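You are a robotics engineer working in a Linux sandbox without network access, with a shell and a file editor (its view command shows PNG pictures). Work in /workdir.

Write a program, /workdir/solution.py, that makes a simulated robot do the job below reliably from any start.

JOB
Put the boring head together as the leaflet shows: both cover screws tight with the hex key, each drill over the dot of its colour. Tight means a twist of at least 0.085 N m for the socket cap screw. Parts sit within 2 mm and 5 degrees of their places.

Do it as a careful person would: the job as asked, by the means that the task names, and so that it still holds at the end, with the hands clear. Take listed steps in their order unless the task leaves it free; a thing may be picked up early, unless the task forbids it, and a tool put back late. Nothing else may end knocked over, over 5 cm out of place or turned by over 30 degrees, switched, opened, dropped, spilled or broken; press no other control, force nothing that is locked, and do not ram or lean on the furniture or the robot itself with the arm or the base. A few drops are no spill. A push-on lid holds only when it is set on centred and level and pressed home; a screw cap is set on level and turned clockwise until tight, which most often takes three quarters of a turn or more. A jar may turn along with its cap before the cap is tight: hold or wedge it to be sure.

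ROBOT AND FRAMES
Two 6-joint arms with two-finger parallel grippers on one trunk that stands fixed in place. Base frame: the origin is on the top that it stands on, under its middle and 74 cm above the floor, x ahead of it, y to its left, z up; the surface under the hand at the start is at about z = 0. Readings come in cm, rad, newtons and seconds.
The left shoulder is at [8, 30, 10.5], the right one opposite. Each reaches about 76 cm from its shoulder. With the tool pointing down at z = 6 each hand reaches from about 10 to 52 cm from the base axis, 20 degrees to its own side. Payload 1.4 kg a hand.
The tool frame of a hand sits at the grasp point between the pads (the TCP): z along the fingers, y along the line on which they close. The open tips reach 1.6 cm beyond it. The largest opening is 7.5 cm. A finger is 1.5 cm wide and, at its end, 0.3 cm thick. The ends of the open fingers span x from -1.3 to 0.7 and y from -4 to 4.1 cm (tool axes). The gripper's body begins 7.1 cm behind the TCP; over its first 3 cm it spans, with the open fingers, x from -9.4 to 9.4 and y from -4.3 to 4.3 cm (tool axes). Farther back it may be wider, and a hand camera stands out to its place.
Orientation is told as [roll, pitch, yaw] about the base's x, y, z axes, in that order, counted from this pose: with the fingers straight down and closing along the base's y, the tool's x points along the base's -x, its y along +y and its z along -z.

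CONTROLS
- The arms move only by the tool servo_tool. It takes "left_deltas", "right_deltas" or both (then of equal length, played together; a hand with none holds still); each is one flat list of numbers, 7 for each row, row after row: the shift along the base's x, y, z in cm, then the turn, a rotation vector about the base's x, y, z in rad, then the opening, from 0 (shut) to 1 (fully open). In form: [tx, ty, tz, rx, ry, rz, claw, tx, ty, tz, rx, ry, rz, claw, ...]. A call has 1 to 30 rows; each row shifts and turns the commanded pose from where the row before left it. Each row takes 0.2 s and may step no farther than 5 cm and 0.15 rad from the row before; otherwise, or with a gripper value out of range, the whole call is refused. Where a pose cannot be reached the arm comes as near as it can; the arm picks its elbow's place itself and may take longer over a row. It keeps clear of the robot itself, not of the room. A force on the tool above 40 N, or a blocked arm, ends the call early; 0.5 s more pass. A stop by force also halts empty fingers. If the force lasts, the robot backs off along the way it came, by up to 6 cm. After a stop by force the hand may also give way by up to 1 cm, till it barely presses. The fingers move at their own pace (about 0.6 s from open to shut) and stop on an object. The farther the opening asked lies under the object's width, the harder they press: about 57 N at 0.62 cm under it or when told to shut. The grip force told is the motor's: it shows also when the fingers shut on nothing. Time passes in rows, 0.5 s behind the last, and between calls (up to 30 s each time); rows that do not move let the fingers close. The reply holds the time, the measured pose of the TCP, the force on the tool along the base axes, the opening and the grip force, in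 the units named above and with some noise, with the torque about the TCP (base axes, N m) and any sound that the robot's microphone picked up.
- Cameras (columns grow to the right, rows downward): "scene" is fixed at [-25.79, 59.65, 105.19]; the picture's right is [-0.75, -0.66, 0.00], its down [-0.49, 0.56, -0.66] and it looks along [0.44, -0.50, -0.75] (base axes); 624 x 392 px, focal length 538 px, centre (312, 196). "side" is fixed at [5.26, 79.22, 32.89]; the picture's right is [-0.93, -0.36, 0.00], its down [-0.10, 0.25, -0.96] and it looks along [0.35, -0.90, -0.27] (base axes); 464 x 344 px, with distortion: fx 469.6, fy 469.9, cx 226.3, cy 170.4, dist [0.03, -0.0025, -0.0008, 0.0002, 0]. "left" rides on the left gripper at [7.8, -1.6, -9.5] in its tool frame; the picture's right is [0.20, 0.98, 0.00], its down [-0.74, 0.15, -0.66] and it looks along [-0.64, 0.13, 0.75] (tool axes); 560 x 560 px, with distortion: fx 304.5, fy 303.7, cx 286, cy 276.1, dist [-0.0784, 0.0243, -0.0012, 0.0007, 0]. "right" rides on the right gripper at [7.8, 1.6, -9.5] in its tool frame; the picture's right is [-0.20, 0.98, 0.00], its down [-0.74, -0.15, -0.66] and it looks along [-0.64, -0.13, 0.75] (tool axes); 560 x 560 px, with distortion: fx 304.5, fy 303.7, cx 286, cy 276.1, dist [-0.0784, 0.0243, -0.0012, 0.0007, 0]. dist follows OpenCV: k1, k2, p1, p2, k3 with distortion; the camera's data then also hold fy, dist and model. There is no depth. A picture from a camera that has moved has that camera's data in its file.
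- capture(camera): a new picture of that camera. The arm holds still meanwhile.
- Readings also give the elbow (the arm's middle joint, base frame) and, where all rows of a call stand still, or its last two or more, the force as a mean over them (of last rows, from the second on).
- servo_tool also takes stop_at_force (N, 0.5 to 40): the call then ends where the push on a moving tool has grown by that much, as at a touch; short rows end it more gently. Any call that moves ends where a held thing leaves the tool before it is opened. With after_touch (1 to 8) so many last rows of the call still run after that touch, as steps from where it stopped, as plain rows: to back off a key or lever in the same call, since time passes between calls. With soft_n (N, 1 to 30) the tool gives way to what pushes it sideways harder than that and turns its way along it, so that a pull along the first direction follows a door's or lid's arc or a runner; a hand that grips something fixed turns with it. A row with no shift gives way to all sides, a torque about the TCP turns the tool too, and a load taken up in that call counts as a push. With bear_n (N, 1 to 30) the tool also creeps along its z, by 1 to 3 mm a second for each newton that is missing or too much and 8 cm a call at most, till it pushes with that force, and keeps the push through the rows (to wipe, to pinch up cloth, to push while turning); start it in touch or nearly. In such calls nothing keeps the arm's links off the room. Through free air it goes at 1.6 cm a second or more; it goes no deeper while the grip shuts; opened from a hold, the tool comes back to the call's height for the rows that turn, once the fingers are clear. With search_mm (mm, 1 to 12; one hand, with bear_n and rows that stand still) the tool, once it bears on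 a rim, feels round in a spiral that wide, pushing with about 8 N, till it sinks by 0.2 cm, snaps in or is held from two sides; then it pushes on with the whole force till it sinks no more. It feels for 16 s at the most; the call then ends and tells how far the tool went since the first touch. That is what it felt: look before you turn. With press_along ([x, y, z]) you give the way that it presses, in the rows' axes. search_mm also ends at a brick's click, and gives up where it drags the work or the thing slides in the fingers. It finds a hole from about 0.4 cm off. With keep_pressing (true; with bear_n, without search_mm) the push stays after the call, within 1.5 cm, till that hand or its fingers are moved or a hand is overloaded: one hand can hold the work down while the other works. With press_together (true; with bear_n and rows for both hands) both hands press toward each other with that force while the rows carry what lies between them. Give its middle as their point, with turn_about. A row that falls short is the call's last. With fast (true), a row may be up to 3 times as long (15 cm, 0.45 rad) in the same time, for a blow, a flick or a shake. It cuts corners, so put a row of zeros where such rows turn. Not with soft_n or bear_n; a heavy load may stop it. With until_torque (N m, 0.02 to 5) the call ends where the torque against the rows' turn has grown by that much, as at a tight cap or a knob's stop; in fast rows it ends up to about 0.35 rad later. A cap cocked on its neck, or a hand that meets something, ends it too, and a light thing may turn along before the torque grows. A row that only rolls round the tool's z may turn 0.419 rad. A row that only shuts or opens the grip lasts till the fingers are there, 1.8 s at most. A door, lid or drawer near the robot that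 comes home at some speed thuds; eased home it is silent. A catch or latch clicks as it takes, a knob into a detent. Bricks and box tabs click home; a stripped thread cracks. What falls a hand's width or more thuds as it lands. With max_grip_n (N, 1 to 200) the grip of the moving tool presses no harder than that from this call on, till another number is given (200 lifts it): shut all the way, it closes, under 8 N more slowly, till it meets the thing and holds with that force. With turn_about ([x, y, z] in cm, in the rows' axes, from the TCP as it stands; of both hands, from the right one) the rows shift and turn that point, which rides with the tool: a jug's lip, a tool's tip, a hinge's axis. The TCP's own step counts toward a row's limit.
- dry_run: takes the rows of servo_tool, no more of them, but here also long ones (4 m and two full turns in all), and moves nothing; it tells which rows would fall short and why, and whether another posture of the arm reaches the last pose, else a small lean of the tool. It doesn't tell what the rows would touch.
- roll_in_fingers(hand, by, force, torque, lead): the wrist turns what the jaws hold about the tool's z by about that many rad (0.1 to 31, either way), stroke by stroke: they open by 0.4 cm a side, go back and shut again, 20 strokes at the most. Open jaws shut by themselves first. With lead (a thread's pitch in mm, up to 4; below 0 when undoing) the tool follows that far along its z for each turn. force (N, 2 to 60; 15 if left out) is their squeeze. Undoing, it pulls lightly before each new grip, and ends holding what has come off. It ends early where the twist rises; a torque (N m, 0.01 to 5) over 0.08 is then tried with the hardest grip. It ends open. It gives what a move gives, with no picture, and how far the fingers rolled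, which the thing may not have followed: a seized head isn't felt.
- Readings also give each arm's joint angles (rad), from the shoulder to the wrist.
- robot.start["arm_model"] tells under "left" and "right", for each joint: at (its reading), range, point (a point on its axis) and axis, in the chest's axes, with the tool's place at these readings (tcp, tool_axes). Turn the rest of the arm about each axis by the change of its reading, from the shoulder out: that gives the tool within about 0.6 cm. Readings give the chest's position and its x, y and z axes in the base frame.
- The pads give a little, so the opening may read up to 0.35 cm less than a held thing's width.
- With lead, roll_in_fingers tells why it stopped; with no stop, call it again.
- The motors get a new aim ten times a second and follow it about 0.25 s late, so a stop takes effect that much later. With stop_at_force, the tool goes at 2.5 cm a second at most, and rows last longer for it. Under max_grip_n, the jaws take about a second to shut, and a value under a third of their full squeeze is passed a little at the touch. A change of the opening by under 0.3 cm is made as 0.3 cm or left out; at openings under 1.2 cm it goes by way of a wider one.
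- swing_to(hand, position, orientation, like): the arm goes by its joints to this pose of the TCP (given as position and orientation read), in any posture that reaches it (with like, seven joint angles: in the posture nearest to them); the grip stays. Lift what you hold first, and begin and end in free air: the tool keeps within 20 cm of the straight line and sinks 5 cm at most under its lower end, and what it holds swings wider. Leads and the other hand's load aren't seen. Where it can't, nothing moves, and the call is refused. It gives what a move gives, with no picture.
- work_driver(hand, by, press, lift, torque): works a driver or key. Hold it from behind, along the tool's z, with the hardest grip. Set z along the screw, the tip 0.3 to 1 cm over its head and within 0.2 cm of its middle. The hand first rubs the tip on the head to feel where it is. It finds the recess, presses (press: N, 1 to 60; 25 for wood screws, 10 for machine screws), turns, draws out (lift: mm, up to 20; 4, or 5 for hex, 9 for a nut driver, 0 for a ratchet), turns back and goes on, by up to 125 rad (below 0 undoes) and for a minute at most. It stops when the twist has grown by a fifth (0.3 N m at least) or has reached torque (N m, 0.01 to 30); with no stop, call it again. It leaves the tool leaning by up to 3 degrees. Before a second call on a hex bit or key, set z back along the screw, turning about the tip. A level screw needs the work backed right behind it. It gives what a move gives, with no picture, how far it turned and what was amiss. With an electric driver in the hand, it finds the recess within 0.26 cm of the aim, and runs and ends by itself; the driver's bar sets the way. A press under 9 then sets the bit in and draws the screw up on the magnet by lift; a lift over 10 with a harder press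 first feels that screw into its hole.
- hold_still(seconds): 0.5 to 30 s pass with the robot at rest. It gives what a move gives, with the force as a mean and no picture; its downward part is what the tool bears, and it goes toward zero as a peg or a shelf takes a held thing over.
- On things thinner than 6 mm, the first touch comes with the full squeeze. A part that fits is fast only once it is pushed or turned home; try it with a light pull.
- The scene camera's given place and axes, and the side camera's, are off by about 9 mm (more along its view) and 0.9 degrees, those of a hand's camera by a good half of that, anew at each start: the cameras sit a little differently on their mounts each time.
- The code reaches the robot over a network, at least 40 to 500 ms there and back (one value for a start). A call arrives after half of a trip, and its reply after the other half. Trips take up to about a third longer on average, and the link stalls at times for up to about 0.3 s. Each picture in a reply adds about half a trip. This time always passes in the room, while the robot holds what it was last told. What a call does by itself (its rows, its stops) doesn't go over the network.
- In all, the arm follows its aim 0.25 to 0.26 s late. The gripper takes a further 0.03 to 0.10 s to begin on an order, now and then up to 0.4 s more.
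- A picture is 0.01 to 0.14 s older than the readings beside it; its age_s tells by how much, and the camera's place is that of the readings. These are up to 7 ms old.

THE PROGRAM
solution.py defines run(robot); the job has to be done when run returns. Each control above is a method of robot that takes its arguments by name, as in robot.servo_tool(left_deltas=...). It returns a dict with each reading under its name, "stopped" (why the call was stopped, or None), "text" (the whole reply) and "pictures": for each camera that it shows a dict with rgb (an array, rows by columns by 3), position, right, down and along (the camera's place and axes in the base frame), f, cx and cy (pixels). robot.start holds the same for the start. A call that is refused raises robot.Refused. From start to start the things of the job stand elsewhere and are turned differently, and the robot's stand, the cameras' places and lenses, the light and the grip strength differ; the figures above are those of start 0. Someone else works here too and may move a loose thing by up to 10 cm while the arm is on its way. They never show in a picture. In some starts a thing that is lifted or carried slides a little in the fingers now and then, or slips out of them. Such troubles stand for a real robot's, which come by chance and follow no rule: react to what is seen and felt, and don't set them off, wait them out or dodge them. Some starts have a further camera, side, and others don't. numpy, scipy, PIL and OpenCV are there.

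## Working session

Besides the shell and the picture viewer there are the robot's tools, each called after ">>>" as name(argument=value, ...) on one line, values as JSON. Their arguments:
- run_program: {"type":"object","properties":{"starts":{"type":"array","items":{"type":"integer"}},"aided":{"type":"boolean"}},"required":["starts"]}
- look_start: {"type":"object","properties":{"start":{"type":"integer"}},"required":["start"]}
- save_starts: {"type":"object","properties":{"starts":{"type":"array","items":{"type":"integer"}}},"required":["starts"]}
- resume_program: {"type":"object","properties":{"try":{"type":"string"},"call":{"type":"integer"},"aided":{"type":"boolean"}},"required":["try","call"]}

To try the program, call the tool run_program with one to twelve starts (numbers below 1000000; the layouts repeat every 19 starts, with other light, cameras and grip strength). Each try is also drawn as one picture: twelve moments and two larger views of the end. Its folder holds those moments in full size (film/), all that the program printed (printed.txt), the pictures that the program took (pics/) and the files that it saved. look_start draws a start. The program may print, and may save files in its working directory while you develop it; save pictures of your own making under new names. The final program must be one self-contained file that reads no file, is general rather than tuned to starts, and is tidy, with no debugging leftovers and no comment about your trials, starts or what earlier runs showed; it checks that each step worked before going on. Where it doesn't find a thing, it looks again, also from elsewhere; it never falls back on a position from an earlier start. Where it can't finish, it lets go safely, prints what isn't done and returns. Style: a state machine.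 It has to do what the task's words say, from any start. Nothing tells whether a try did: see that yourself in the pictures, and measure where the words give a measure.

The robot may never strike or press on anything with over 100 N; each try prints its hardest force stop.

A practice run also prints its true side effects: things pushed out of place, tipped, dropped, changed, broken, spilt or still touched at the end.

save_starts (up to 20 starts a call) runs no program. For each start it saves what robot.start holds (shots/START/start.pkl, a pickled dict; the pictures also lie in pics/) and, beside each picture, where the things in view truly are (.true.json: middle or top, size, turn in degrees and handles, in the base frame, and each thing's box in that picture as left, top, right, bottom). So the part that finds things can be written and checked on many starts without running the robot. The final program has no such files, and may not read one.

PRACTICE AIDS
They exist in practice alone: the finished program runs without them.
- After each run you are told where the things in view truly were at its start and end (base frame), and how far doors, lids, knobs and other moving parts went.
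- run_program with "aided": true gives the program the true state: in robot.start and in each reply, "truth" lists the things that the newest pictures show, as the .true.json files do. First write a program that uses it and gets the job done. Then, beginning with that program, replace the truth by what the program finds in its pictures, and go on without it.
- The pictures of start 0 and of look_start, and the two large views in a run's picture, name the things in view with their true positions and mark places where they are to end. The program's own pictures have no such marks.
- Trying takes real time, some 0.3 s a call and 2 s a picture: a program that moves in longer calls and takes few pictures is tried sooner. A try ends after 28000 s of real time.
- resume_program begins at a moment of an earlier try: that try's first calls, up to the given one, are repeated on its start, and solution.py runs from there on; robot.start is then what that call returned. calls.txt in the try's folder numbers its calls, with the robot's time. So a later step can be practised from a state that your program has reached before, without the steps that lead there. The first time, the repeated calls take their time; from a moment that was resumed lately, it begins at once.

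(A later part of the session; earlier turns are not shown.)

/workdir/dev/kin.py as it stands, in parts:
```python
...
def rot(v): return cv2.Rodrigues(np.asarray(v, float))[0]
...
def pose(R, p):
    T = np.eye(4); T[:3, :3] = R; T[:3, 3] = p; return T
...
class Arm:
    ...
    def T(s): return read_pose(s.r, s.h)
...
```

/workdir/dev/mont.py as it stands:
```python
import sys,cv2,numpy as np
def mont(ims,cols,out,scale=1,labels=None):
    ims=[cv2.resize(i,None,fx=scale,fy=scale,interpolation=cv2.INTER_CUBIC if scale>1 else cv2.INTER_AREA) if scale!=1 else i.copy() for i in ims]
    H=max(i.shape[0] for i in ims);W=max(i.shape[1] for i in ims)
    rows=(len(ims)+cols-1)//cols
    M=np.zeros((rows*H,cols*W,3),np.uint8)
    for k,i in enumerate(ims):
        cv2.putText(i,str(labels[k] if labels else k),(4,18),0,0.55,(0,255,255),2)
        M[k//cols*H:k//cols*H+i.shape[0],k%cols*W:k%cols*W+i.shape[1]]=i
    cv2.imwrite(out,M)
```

View /workdir/v/a.png

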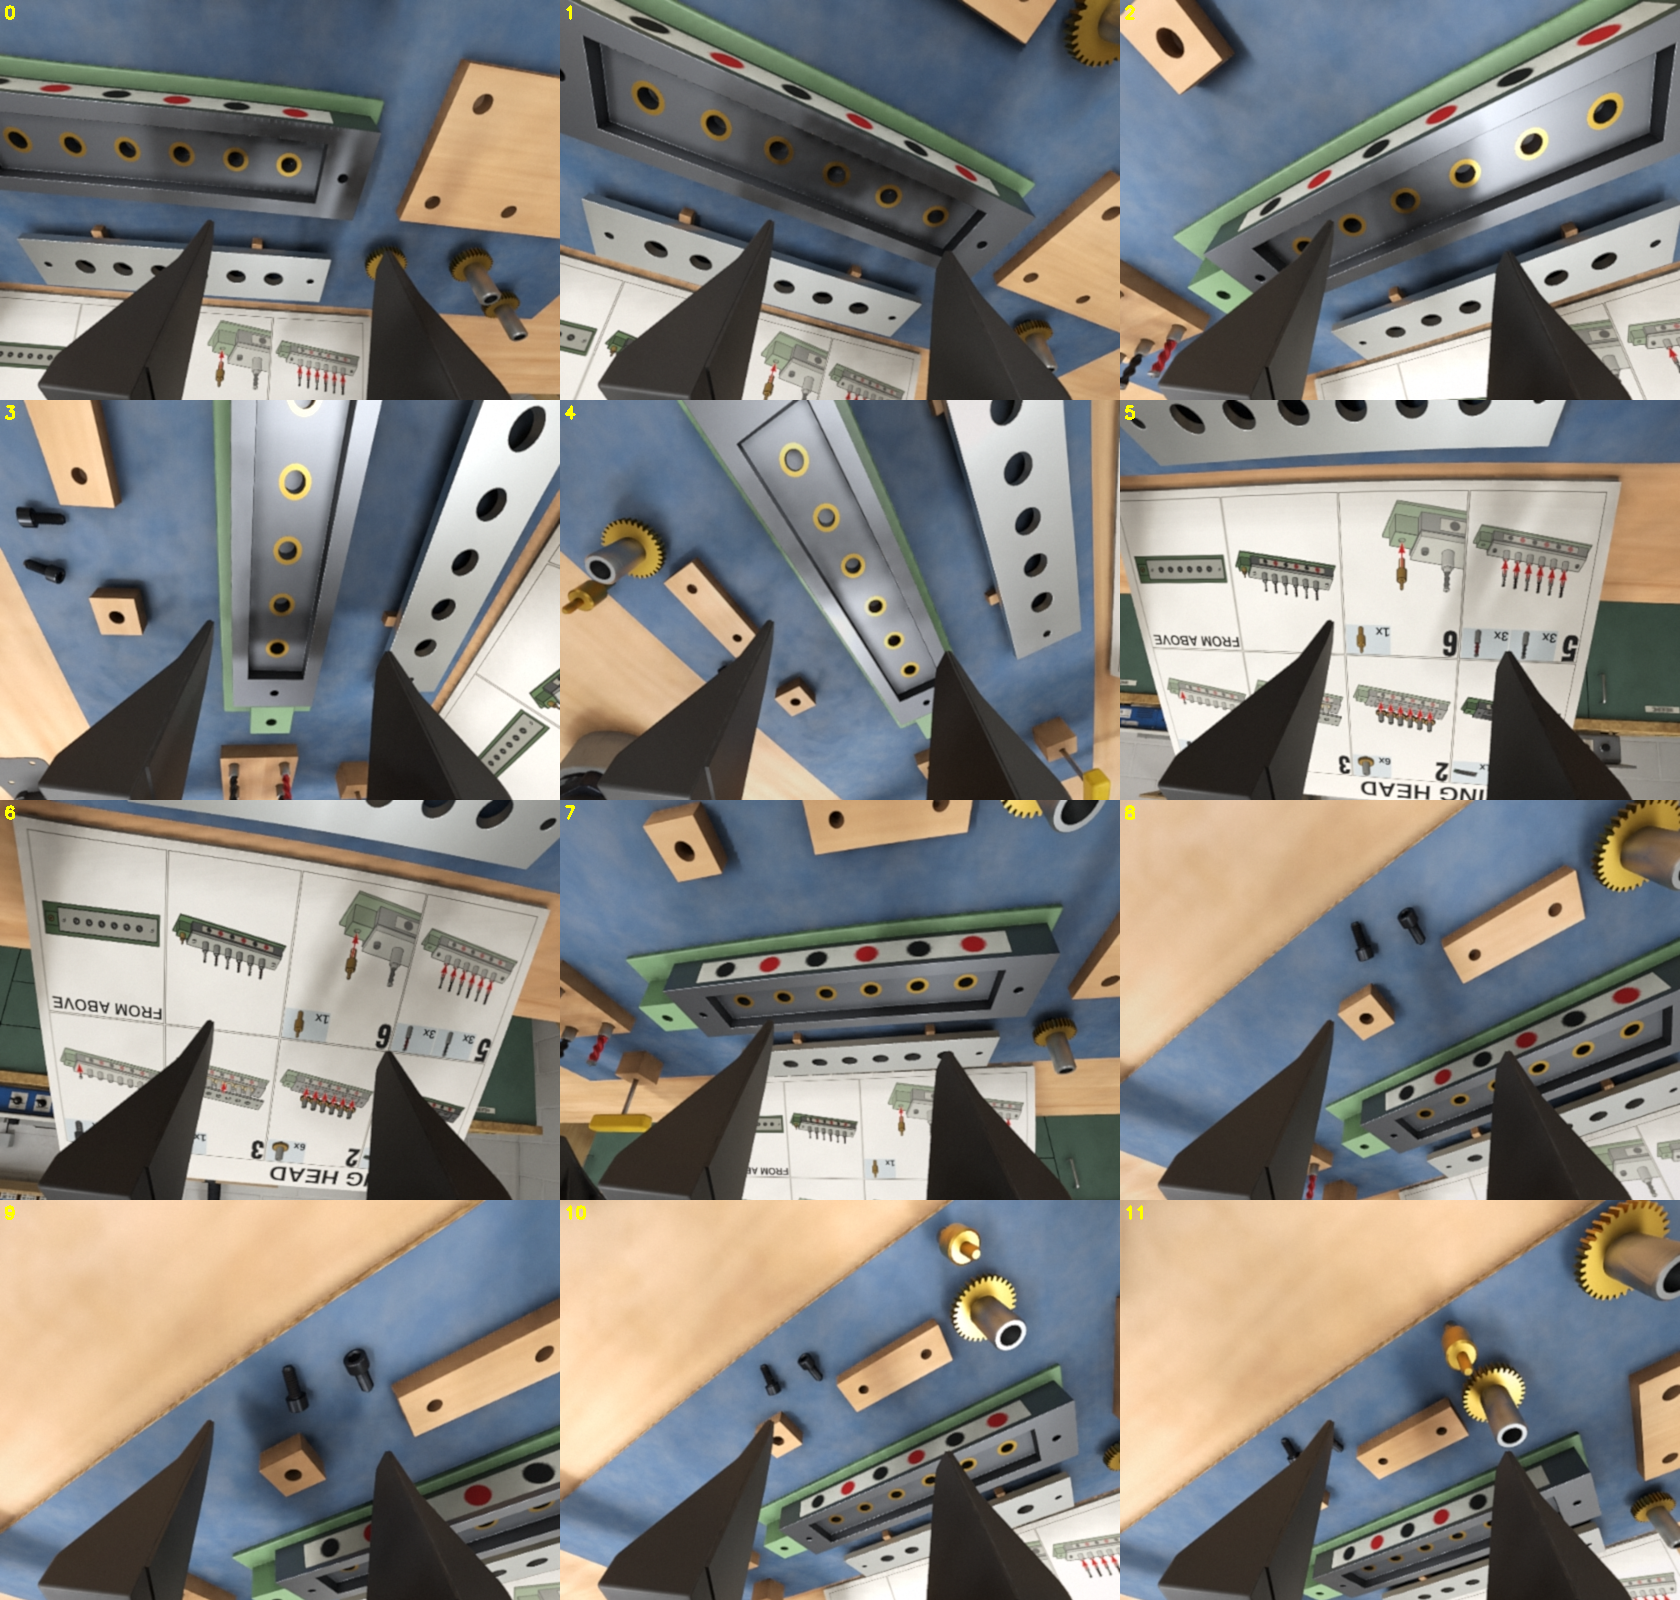

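View /workdir/v/b.png

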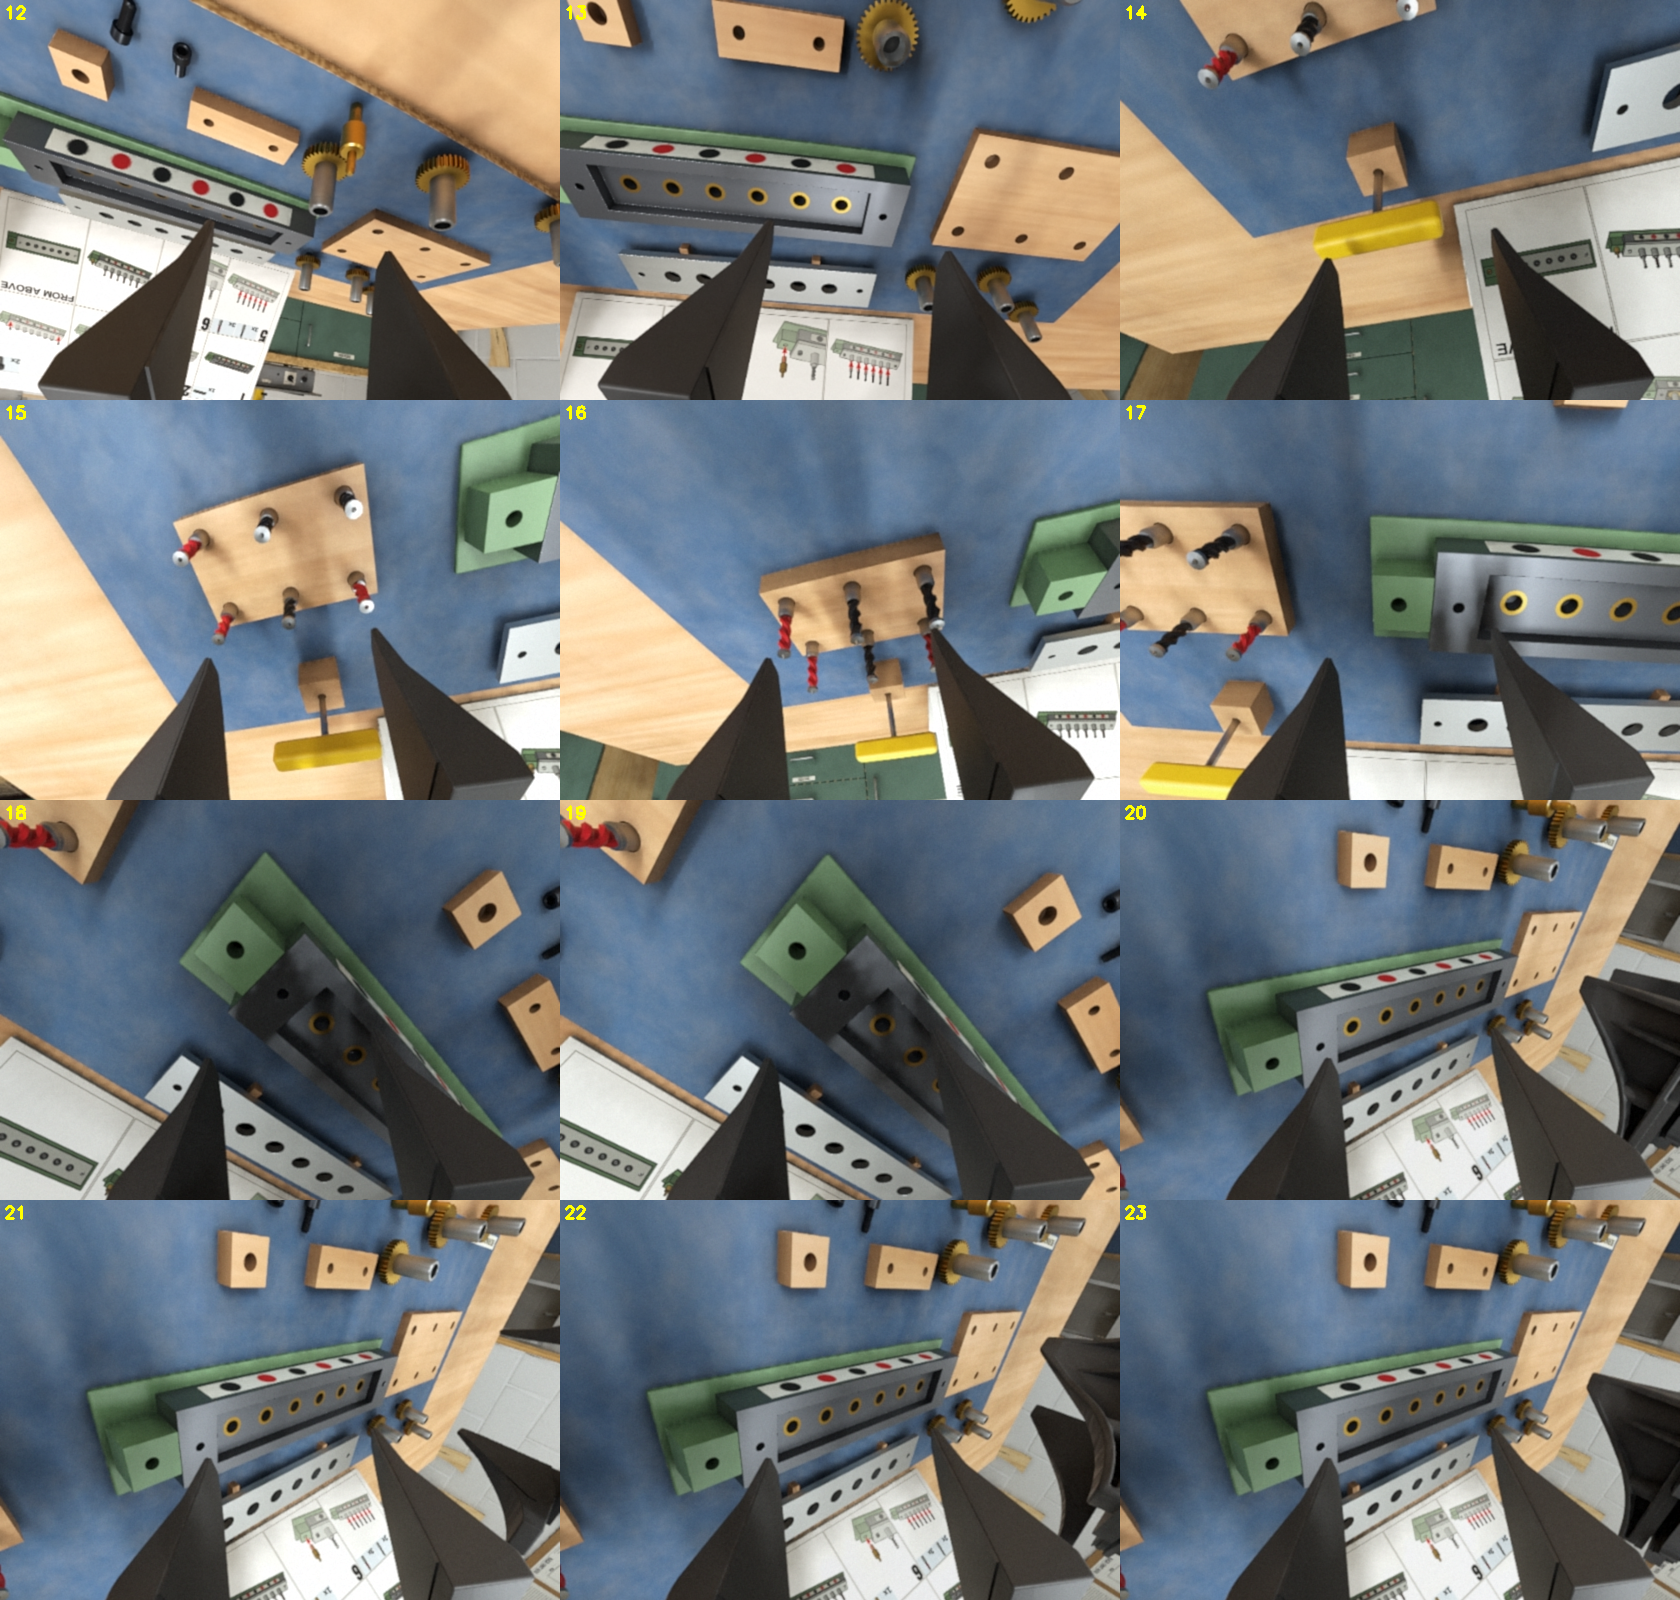

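```bash
cd /workdir; python3 - <<'EOF'
import pickle,sys
sys.path.insert(0,'dev')
from mont import *
log=[e for e in pickle.load(open('runs/005_start3/log.pkl','rb')) if e['kind']=='pic']
ims=[e['pic']['rgb'][:,:,::-1] for e in log]
a=cv2.resize(ims[5][70:410,0:510][::-1,::-1],None,fx=3,fy=3,interpolation=cv2.INTER_CUBIC)
def c(i,x,y,s=50): return cv2.resize(ims[i][max(y-s,0):y+s,max(x-s,0):x+s],(380,380),interpolation=cv2.INTER_CUBIC)
b=np.hstack([c(9,325,180),c(12,345,155,60),c(16,230,235,55),c(11,355,170,65)])
M=np.zeros((a.shape[0]+380,1530,3),np.uint8); M[:a.shape[0]]=a; M[a.shape[0]:,:1520]=b
cv2.imwrite('v/a.png',M)
EOF
```

```text
(no output)
```

View /workdir/v/a.png

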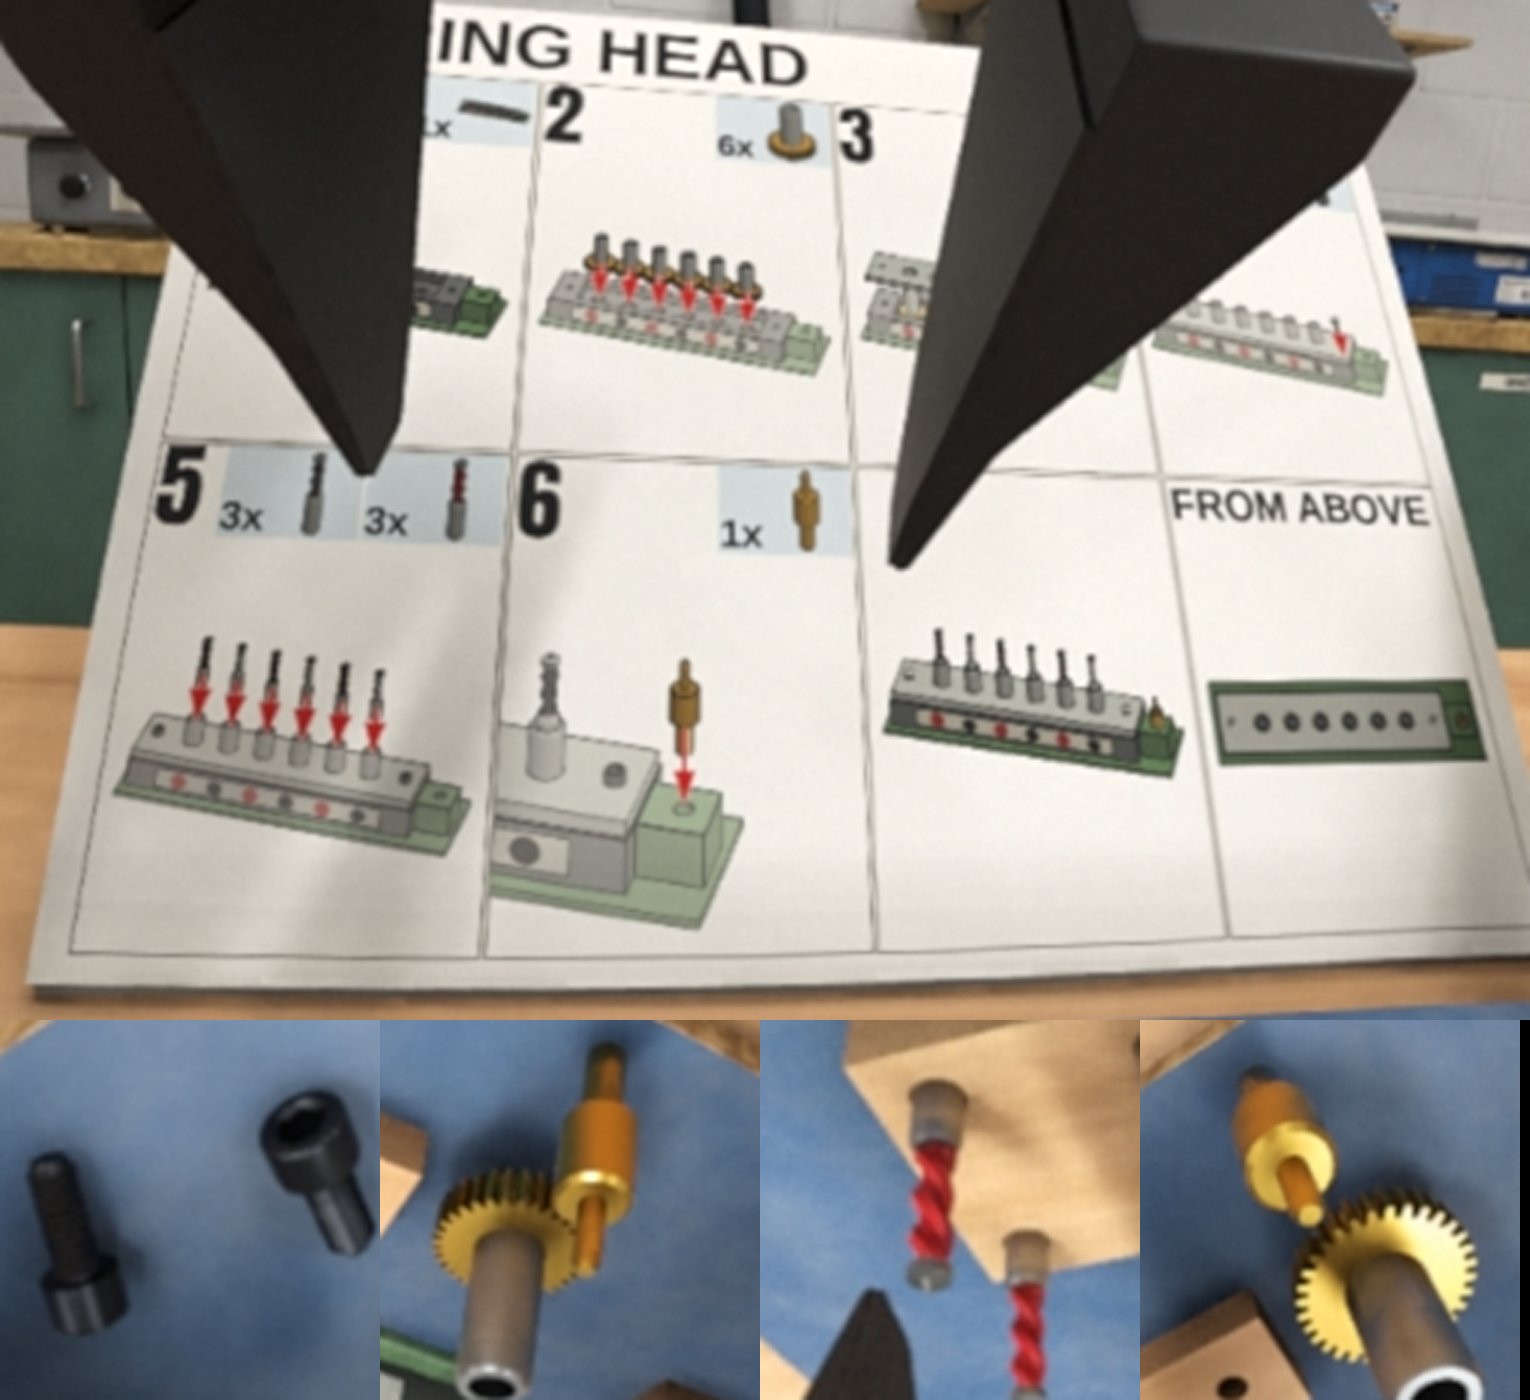

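```bash
cd /workdir/dev; cat > ba0.py <<'EOF'
import pickle
from kin import *
from scipy.optimize import least_squares
np.set_printoptions(precision=2,suppress=True,linewidth=150)
log=[e for e in pickle.load(open('../runs/005_start3/log.pkl','rb')) if e['kind']=='pic']
O={0:"b1 289 165 b2 236 159 b3 182 154 b4 127 149 b5 72 144 b6 17 139 sL 343 178 d1 295 113 d2 237 106 d3 177 100 d4 116 94 d5 55 88 bnl 380 132 bfl 353 221 pnl 327 144 pfl 317 203 gnl 383 101 rnr 467 61 rfr 399 218 r1 483 104 r4 432 202 r5 509 211 cnl 332 260 cfl 321 302 cnr 20 238 cfr 45 282 c1 273 279 c2 236 276 c5 123 268 c6 85 266 csR 48 264",
7:"b1 406 182 b2 358 186 b3 311 190 b4 267 193 b5 224 197 b6 184 201 sL 459 189 d1 413 144 d2 358 148 d3 306 154 d4 256 159 d5 210 164 d6 166 170 gnl 502 108 gnr 67 158 pin 108 218 pb 124 51 sb2 276 19 sb1 379 4 bnl 498 151 bfl 462 213",
13:"b1 281 204 b2 240 200 b3 198 196 b4 155 192 b5 113 187 b6 70 184 sL 323 216 sR 20 187 d1 286 168 d2 241 163 d3 196 158 d4 149 153 d5 103 149 d6 57 144 r1 432 161 r2 506 173 r4 398 231 r5 461 238 r6 519 245 rnr 419 129 rfr 374 241 rfl 552 261 sb2 179 33 sb1 259 44 sbfr 156 58 sbfl 281 72 pb 37 13 bnl 349 185 bfl 335 246 gnl 355 157",
17:"b6 394 202 b5 449 206 b4 503 209 sR 338 208 pin 279 205 d6 405 149 d5 466 152 d4 526 157 gnr 251 117 gfr 254 236 bnr 315 153 bfr 311 250 pnr 368 175 pfr 361 238 knr 252 176 kfr 254 231 dnl 138 105 dfl 165 236 cnr 302 299 cfr 299 344 csR 318 324 c6 357 325 key 118 323",
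15:"dnr 174 123 dnl 363 66 dfl 378 192 dfr 221 233 pin 514 118 gnr 461 45 gfr 457 173 cnr 507 224 cfr 499 281 csR 521 254 key 322 298 knr 483 94 kfr 470 152",
3:"b6 277 248 b5 283 205 b4 288 150 b3 295 81 sR 274 293 pin 271 322 pb 117 217 pbnl 90 199 pbfl 137 200 pbfr 143 234 pbnr 98 235 sb2 79 76 sbnr 61 105 sbfr 113 107 c6 425 248 c5 443 209 c4 464 162 c3 491 104 c2 527 28 knr 251 333 kfr 291 333 pnr 246 275 pfr 303 276",
4:"b1 234 60 b2 266 117 b3 293 166 b4 315 206 b5 334 240 b6 350 270 pb 235 301 sb1 132 189 sb2 177 237 c6 482 202 c5 475 165 c4 467 121 c3 458 68 csR 486 233 cnr 457 258 cfr 521 229 key 493 343 pnl 177 42",
8:"sb2 347 158 sb1 434 110 pb 246 219 pbnl 250 193 pbfl 274 222 pbfr 243 239 pbnr 219 210 sbnr 322 148 sbfr 347 183 sbfl 466 116 d6 287 293 d5 323 277 d4 362 259 d3 406 240 d2 454 218 d1 507 196 b6 304 314 b5 339 300 b3 418 267 b2 464 249 b1 512 229 gnr 206 308 pin 248 349"}
obs=[]
for i,s in O.items():
    w=s.split()
    for k in range(0,len(w),3): obs.append((i,w[k],float(w[k+1]),float(w[k+2])))
names=sorted({o[1] for o in obs}); idx=sorted(O)
def camT(p): return pose(np.array([p['right'],p['down'],p['along']]).T,p['position']-np.array([32.5,5,0]))
def proj(p,T,P):
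    c=(P-T[:3,3])@T[:3,:3]; x,y=c[0]/c[2],c[1]/c[2]; k1,k2,p1,p2,k3=p['dist']; r=x*x+y*y; s=1+k1*r+k2*r*r
    return np.array([p['f']*(x*s+2*p1*x*y+p2*(r+2*x*x))+p['cx'],p['fy']*(y*s+p1*(r+2*y*y)+2*p2*x*y)+p['cy']])
X0={}
for i,n,u,v in obs:
    p=log[i]['pic'];T=camT(p); d=T[:3,:3]@[(u-p['cx'])/p['f'],(v-p['cy'])/p['f'],1]; X0[n]=T[:3,3]+d*(2.8-T[2,3])/d[2]
def unp(x):
    Ts={i:pose(rot(x[6*k:6*k+3])@camT(log[i]['pic'])[:3,:3],camT(log[i]['pic'])[:3,3]+x[6*k+3:6*k+6]) for k,i in enumerate(idx)}
    return Ts,dict(zip(names,x[6*len(idx):].reshape(-1,3)))
def f(x):
    Ts,X=unp(x); r=[proj(log[i]['pic'],Ts[i],X[n])-[u,v] for i,n,u,v in obs]
    r+=[20*(X['b%d'%(k+1)][:2]-[0,8-3.2*k]) for k in range(6)]+[[20*(X['b%d'%k][2]-X['b1'][2]) for k in range(2,7)]]
    r+=[[20*(X[n][2]-2.6) for n in names if n[0]=='c'],[20*(X[n][2]-4.1) for n in 'sL sR bnl bfl bnr bfr'.split()]]
    r+=[x[:6*len(idx)]*0.1,0.02*(x[6*len(idx):]-x0[6*len(idx):])]
    return np.concatenate(r)
x0=np.r_[np.zeros(6*len(idx)),np.array([X0[n] for n in names]).ravel()]
s=least_squares(f,x0,loss='soft_l1',max_nfev=60); Ts,X=unp(s.x)
print(np.abs(s.fun[:2*len(obs)]).mean())
print('; '.join(f'{n} {X[n]}' for n in names))
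for k,i in enumerate(idx): print(i,log[i]['h'],np.degrees(s.x[6*k:6*k+3]),s.x[6*k+3:6*k+6])
EOF
python3 ba0.py
```

```text
0.4863893601840547
b1 [-0.1   7.94  3.22]; b2 [-0.05  4.78  3.22]; b3 [-0.02  1.59  3.22]; b4 [ 0.02 -1.59  3.23]; b5 [ 0.07 -4.77  3.22]; b6 [ 0.1  -7.93  3.23]; bfl [ 2.69 12.61  4.08]; bfr [  2.96 -12.2    4.1 ]; bnl [-3.05 12.37  4.11]; bnr [ -2.58 -12.59   4.26]; c1 [10.43  8.14  2.6 ]; c2 [10.48  5.    2.6 ]; c3 [10.53  1.83  2.6 ]; c4 [10.61 -1.33  2.6 ]; c5 [10.74 -4.48  2.6 ]; c6 [10.91 -7.67  2.6 ]; cfl [12.92 12.9   2.6 ]; cfr [ 13.64 -12.01   2.6 ]; cnl [ 7.63 12.61  2.6 ]; cnr [  8.45 -12.17   2.56]; csR [ 11.02 -10.77   2.62]; d1 [-3.1   7.83  3.17]; d2 [-2.97  4.68  2.98]; d3 [-2.9   1.51  2.99]; d4 [-2.85 -1.68  2.99]; d5 [-2.78 -4.84  2.95]; d6 [-2.69 -8.    2.94]; dfl [  3.4  -21.18   2.79]; dfr [  3.84 -32.41   2.66]; dnl [ -3.88 -21.24   2.46]; dnr [ -3.86 -32.26   2.8 ]; gfr [  3.74 -15.73   1.79]; gnl [-4.07 12.81  1.79]; gnr [ -3.47 -15.81   1.55]; key [ 11.05 -26.33   3.49]; kfr [  2.02 -15.73   3.81]; knr [ -1.23 -15.57   4.03]; pb [-9.78 -6.67  2.51]; pbfl [-8.42 -5.49  2.27]; pbfr [-8.45 -7.91  2.34]; pbnl [-11.04  -5.49   2.44]; pbnr [-11.15  -7.8    2.55]; pfl [ 2.32 10.19  3.08]; pfr [ 1.99 -9.48  4.04]; pin [  0.2  -14.04   4.29]; pnl [-1.96  9.78  3.93]; pnr [-1.59 -9.8   3.8 ]; r1 [-5.05 18.09  2.75]; r2 [-5.24 23.89  3.03]; r4 [ 1.27 18.11  2.81]; r5 [ 0.94 23.8   3.13]; r6 [ 0.51 29.13  3.61]; rfl [ 1.56 33.36  3.92]; rfr [ 3.42 16.88  1.85]; rnr [-6.68 16.68  1.66]; sL [-0.16 11.15  4.11]; sR [  0.21 -11.08   4.11]; sb1 [-9.95  5.21  2.34]; sb2 [-9.92  0.75  2.31]; sbfl [-8.74  6.67  2.27]; sbfr [-8.59 -0.4   2.58]; sbnr [-11.15  -0.58   2.31]
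0 left [ 1.79 -4.64 -3.73] [-0.69 -0.91 -0.89]
3 left [ 0.43 -5.   -3.57] [-0.87 -1.81 -0.04]
4 left [-1.08 -4.47 -3.95] [-0.92 -1.5   0.29]
7 left [ 1.11 -5.06 -2.4 ] [-0.3  -1.46 -0.33]
8 left [-0.38 -4.34 -3.6 ] [-0.4  -1.63 -0.59]
13 left [ 1.51 -4.65 -3.79] [-0.45 -0.94 -0.84]
15 right [-0.43  3.89 -2.96] [0.76 0.58 0.88]
17 right [-1.64  2.   -2.25] [ 0.51 -0.37  0.51]
```

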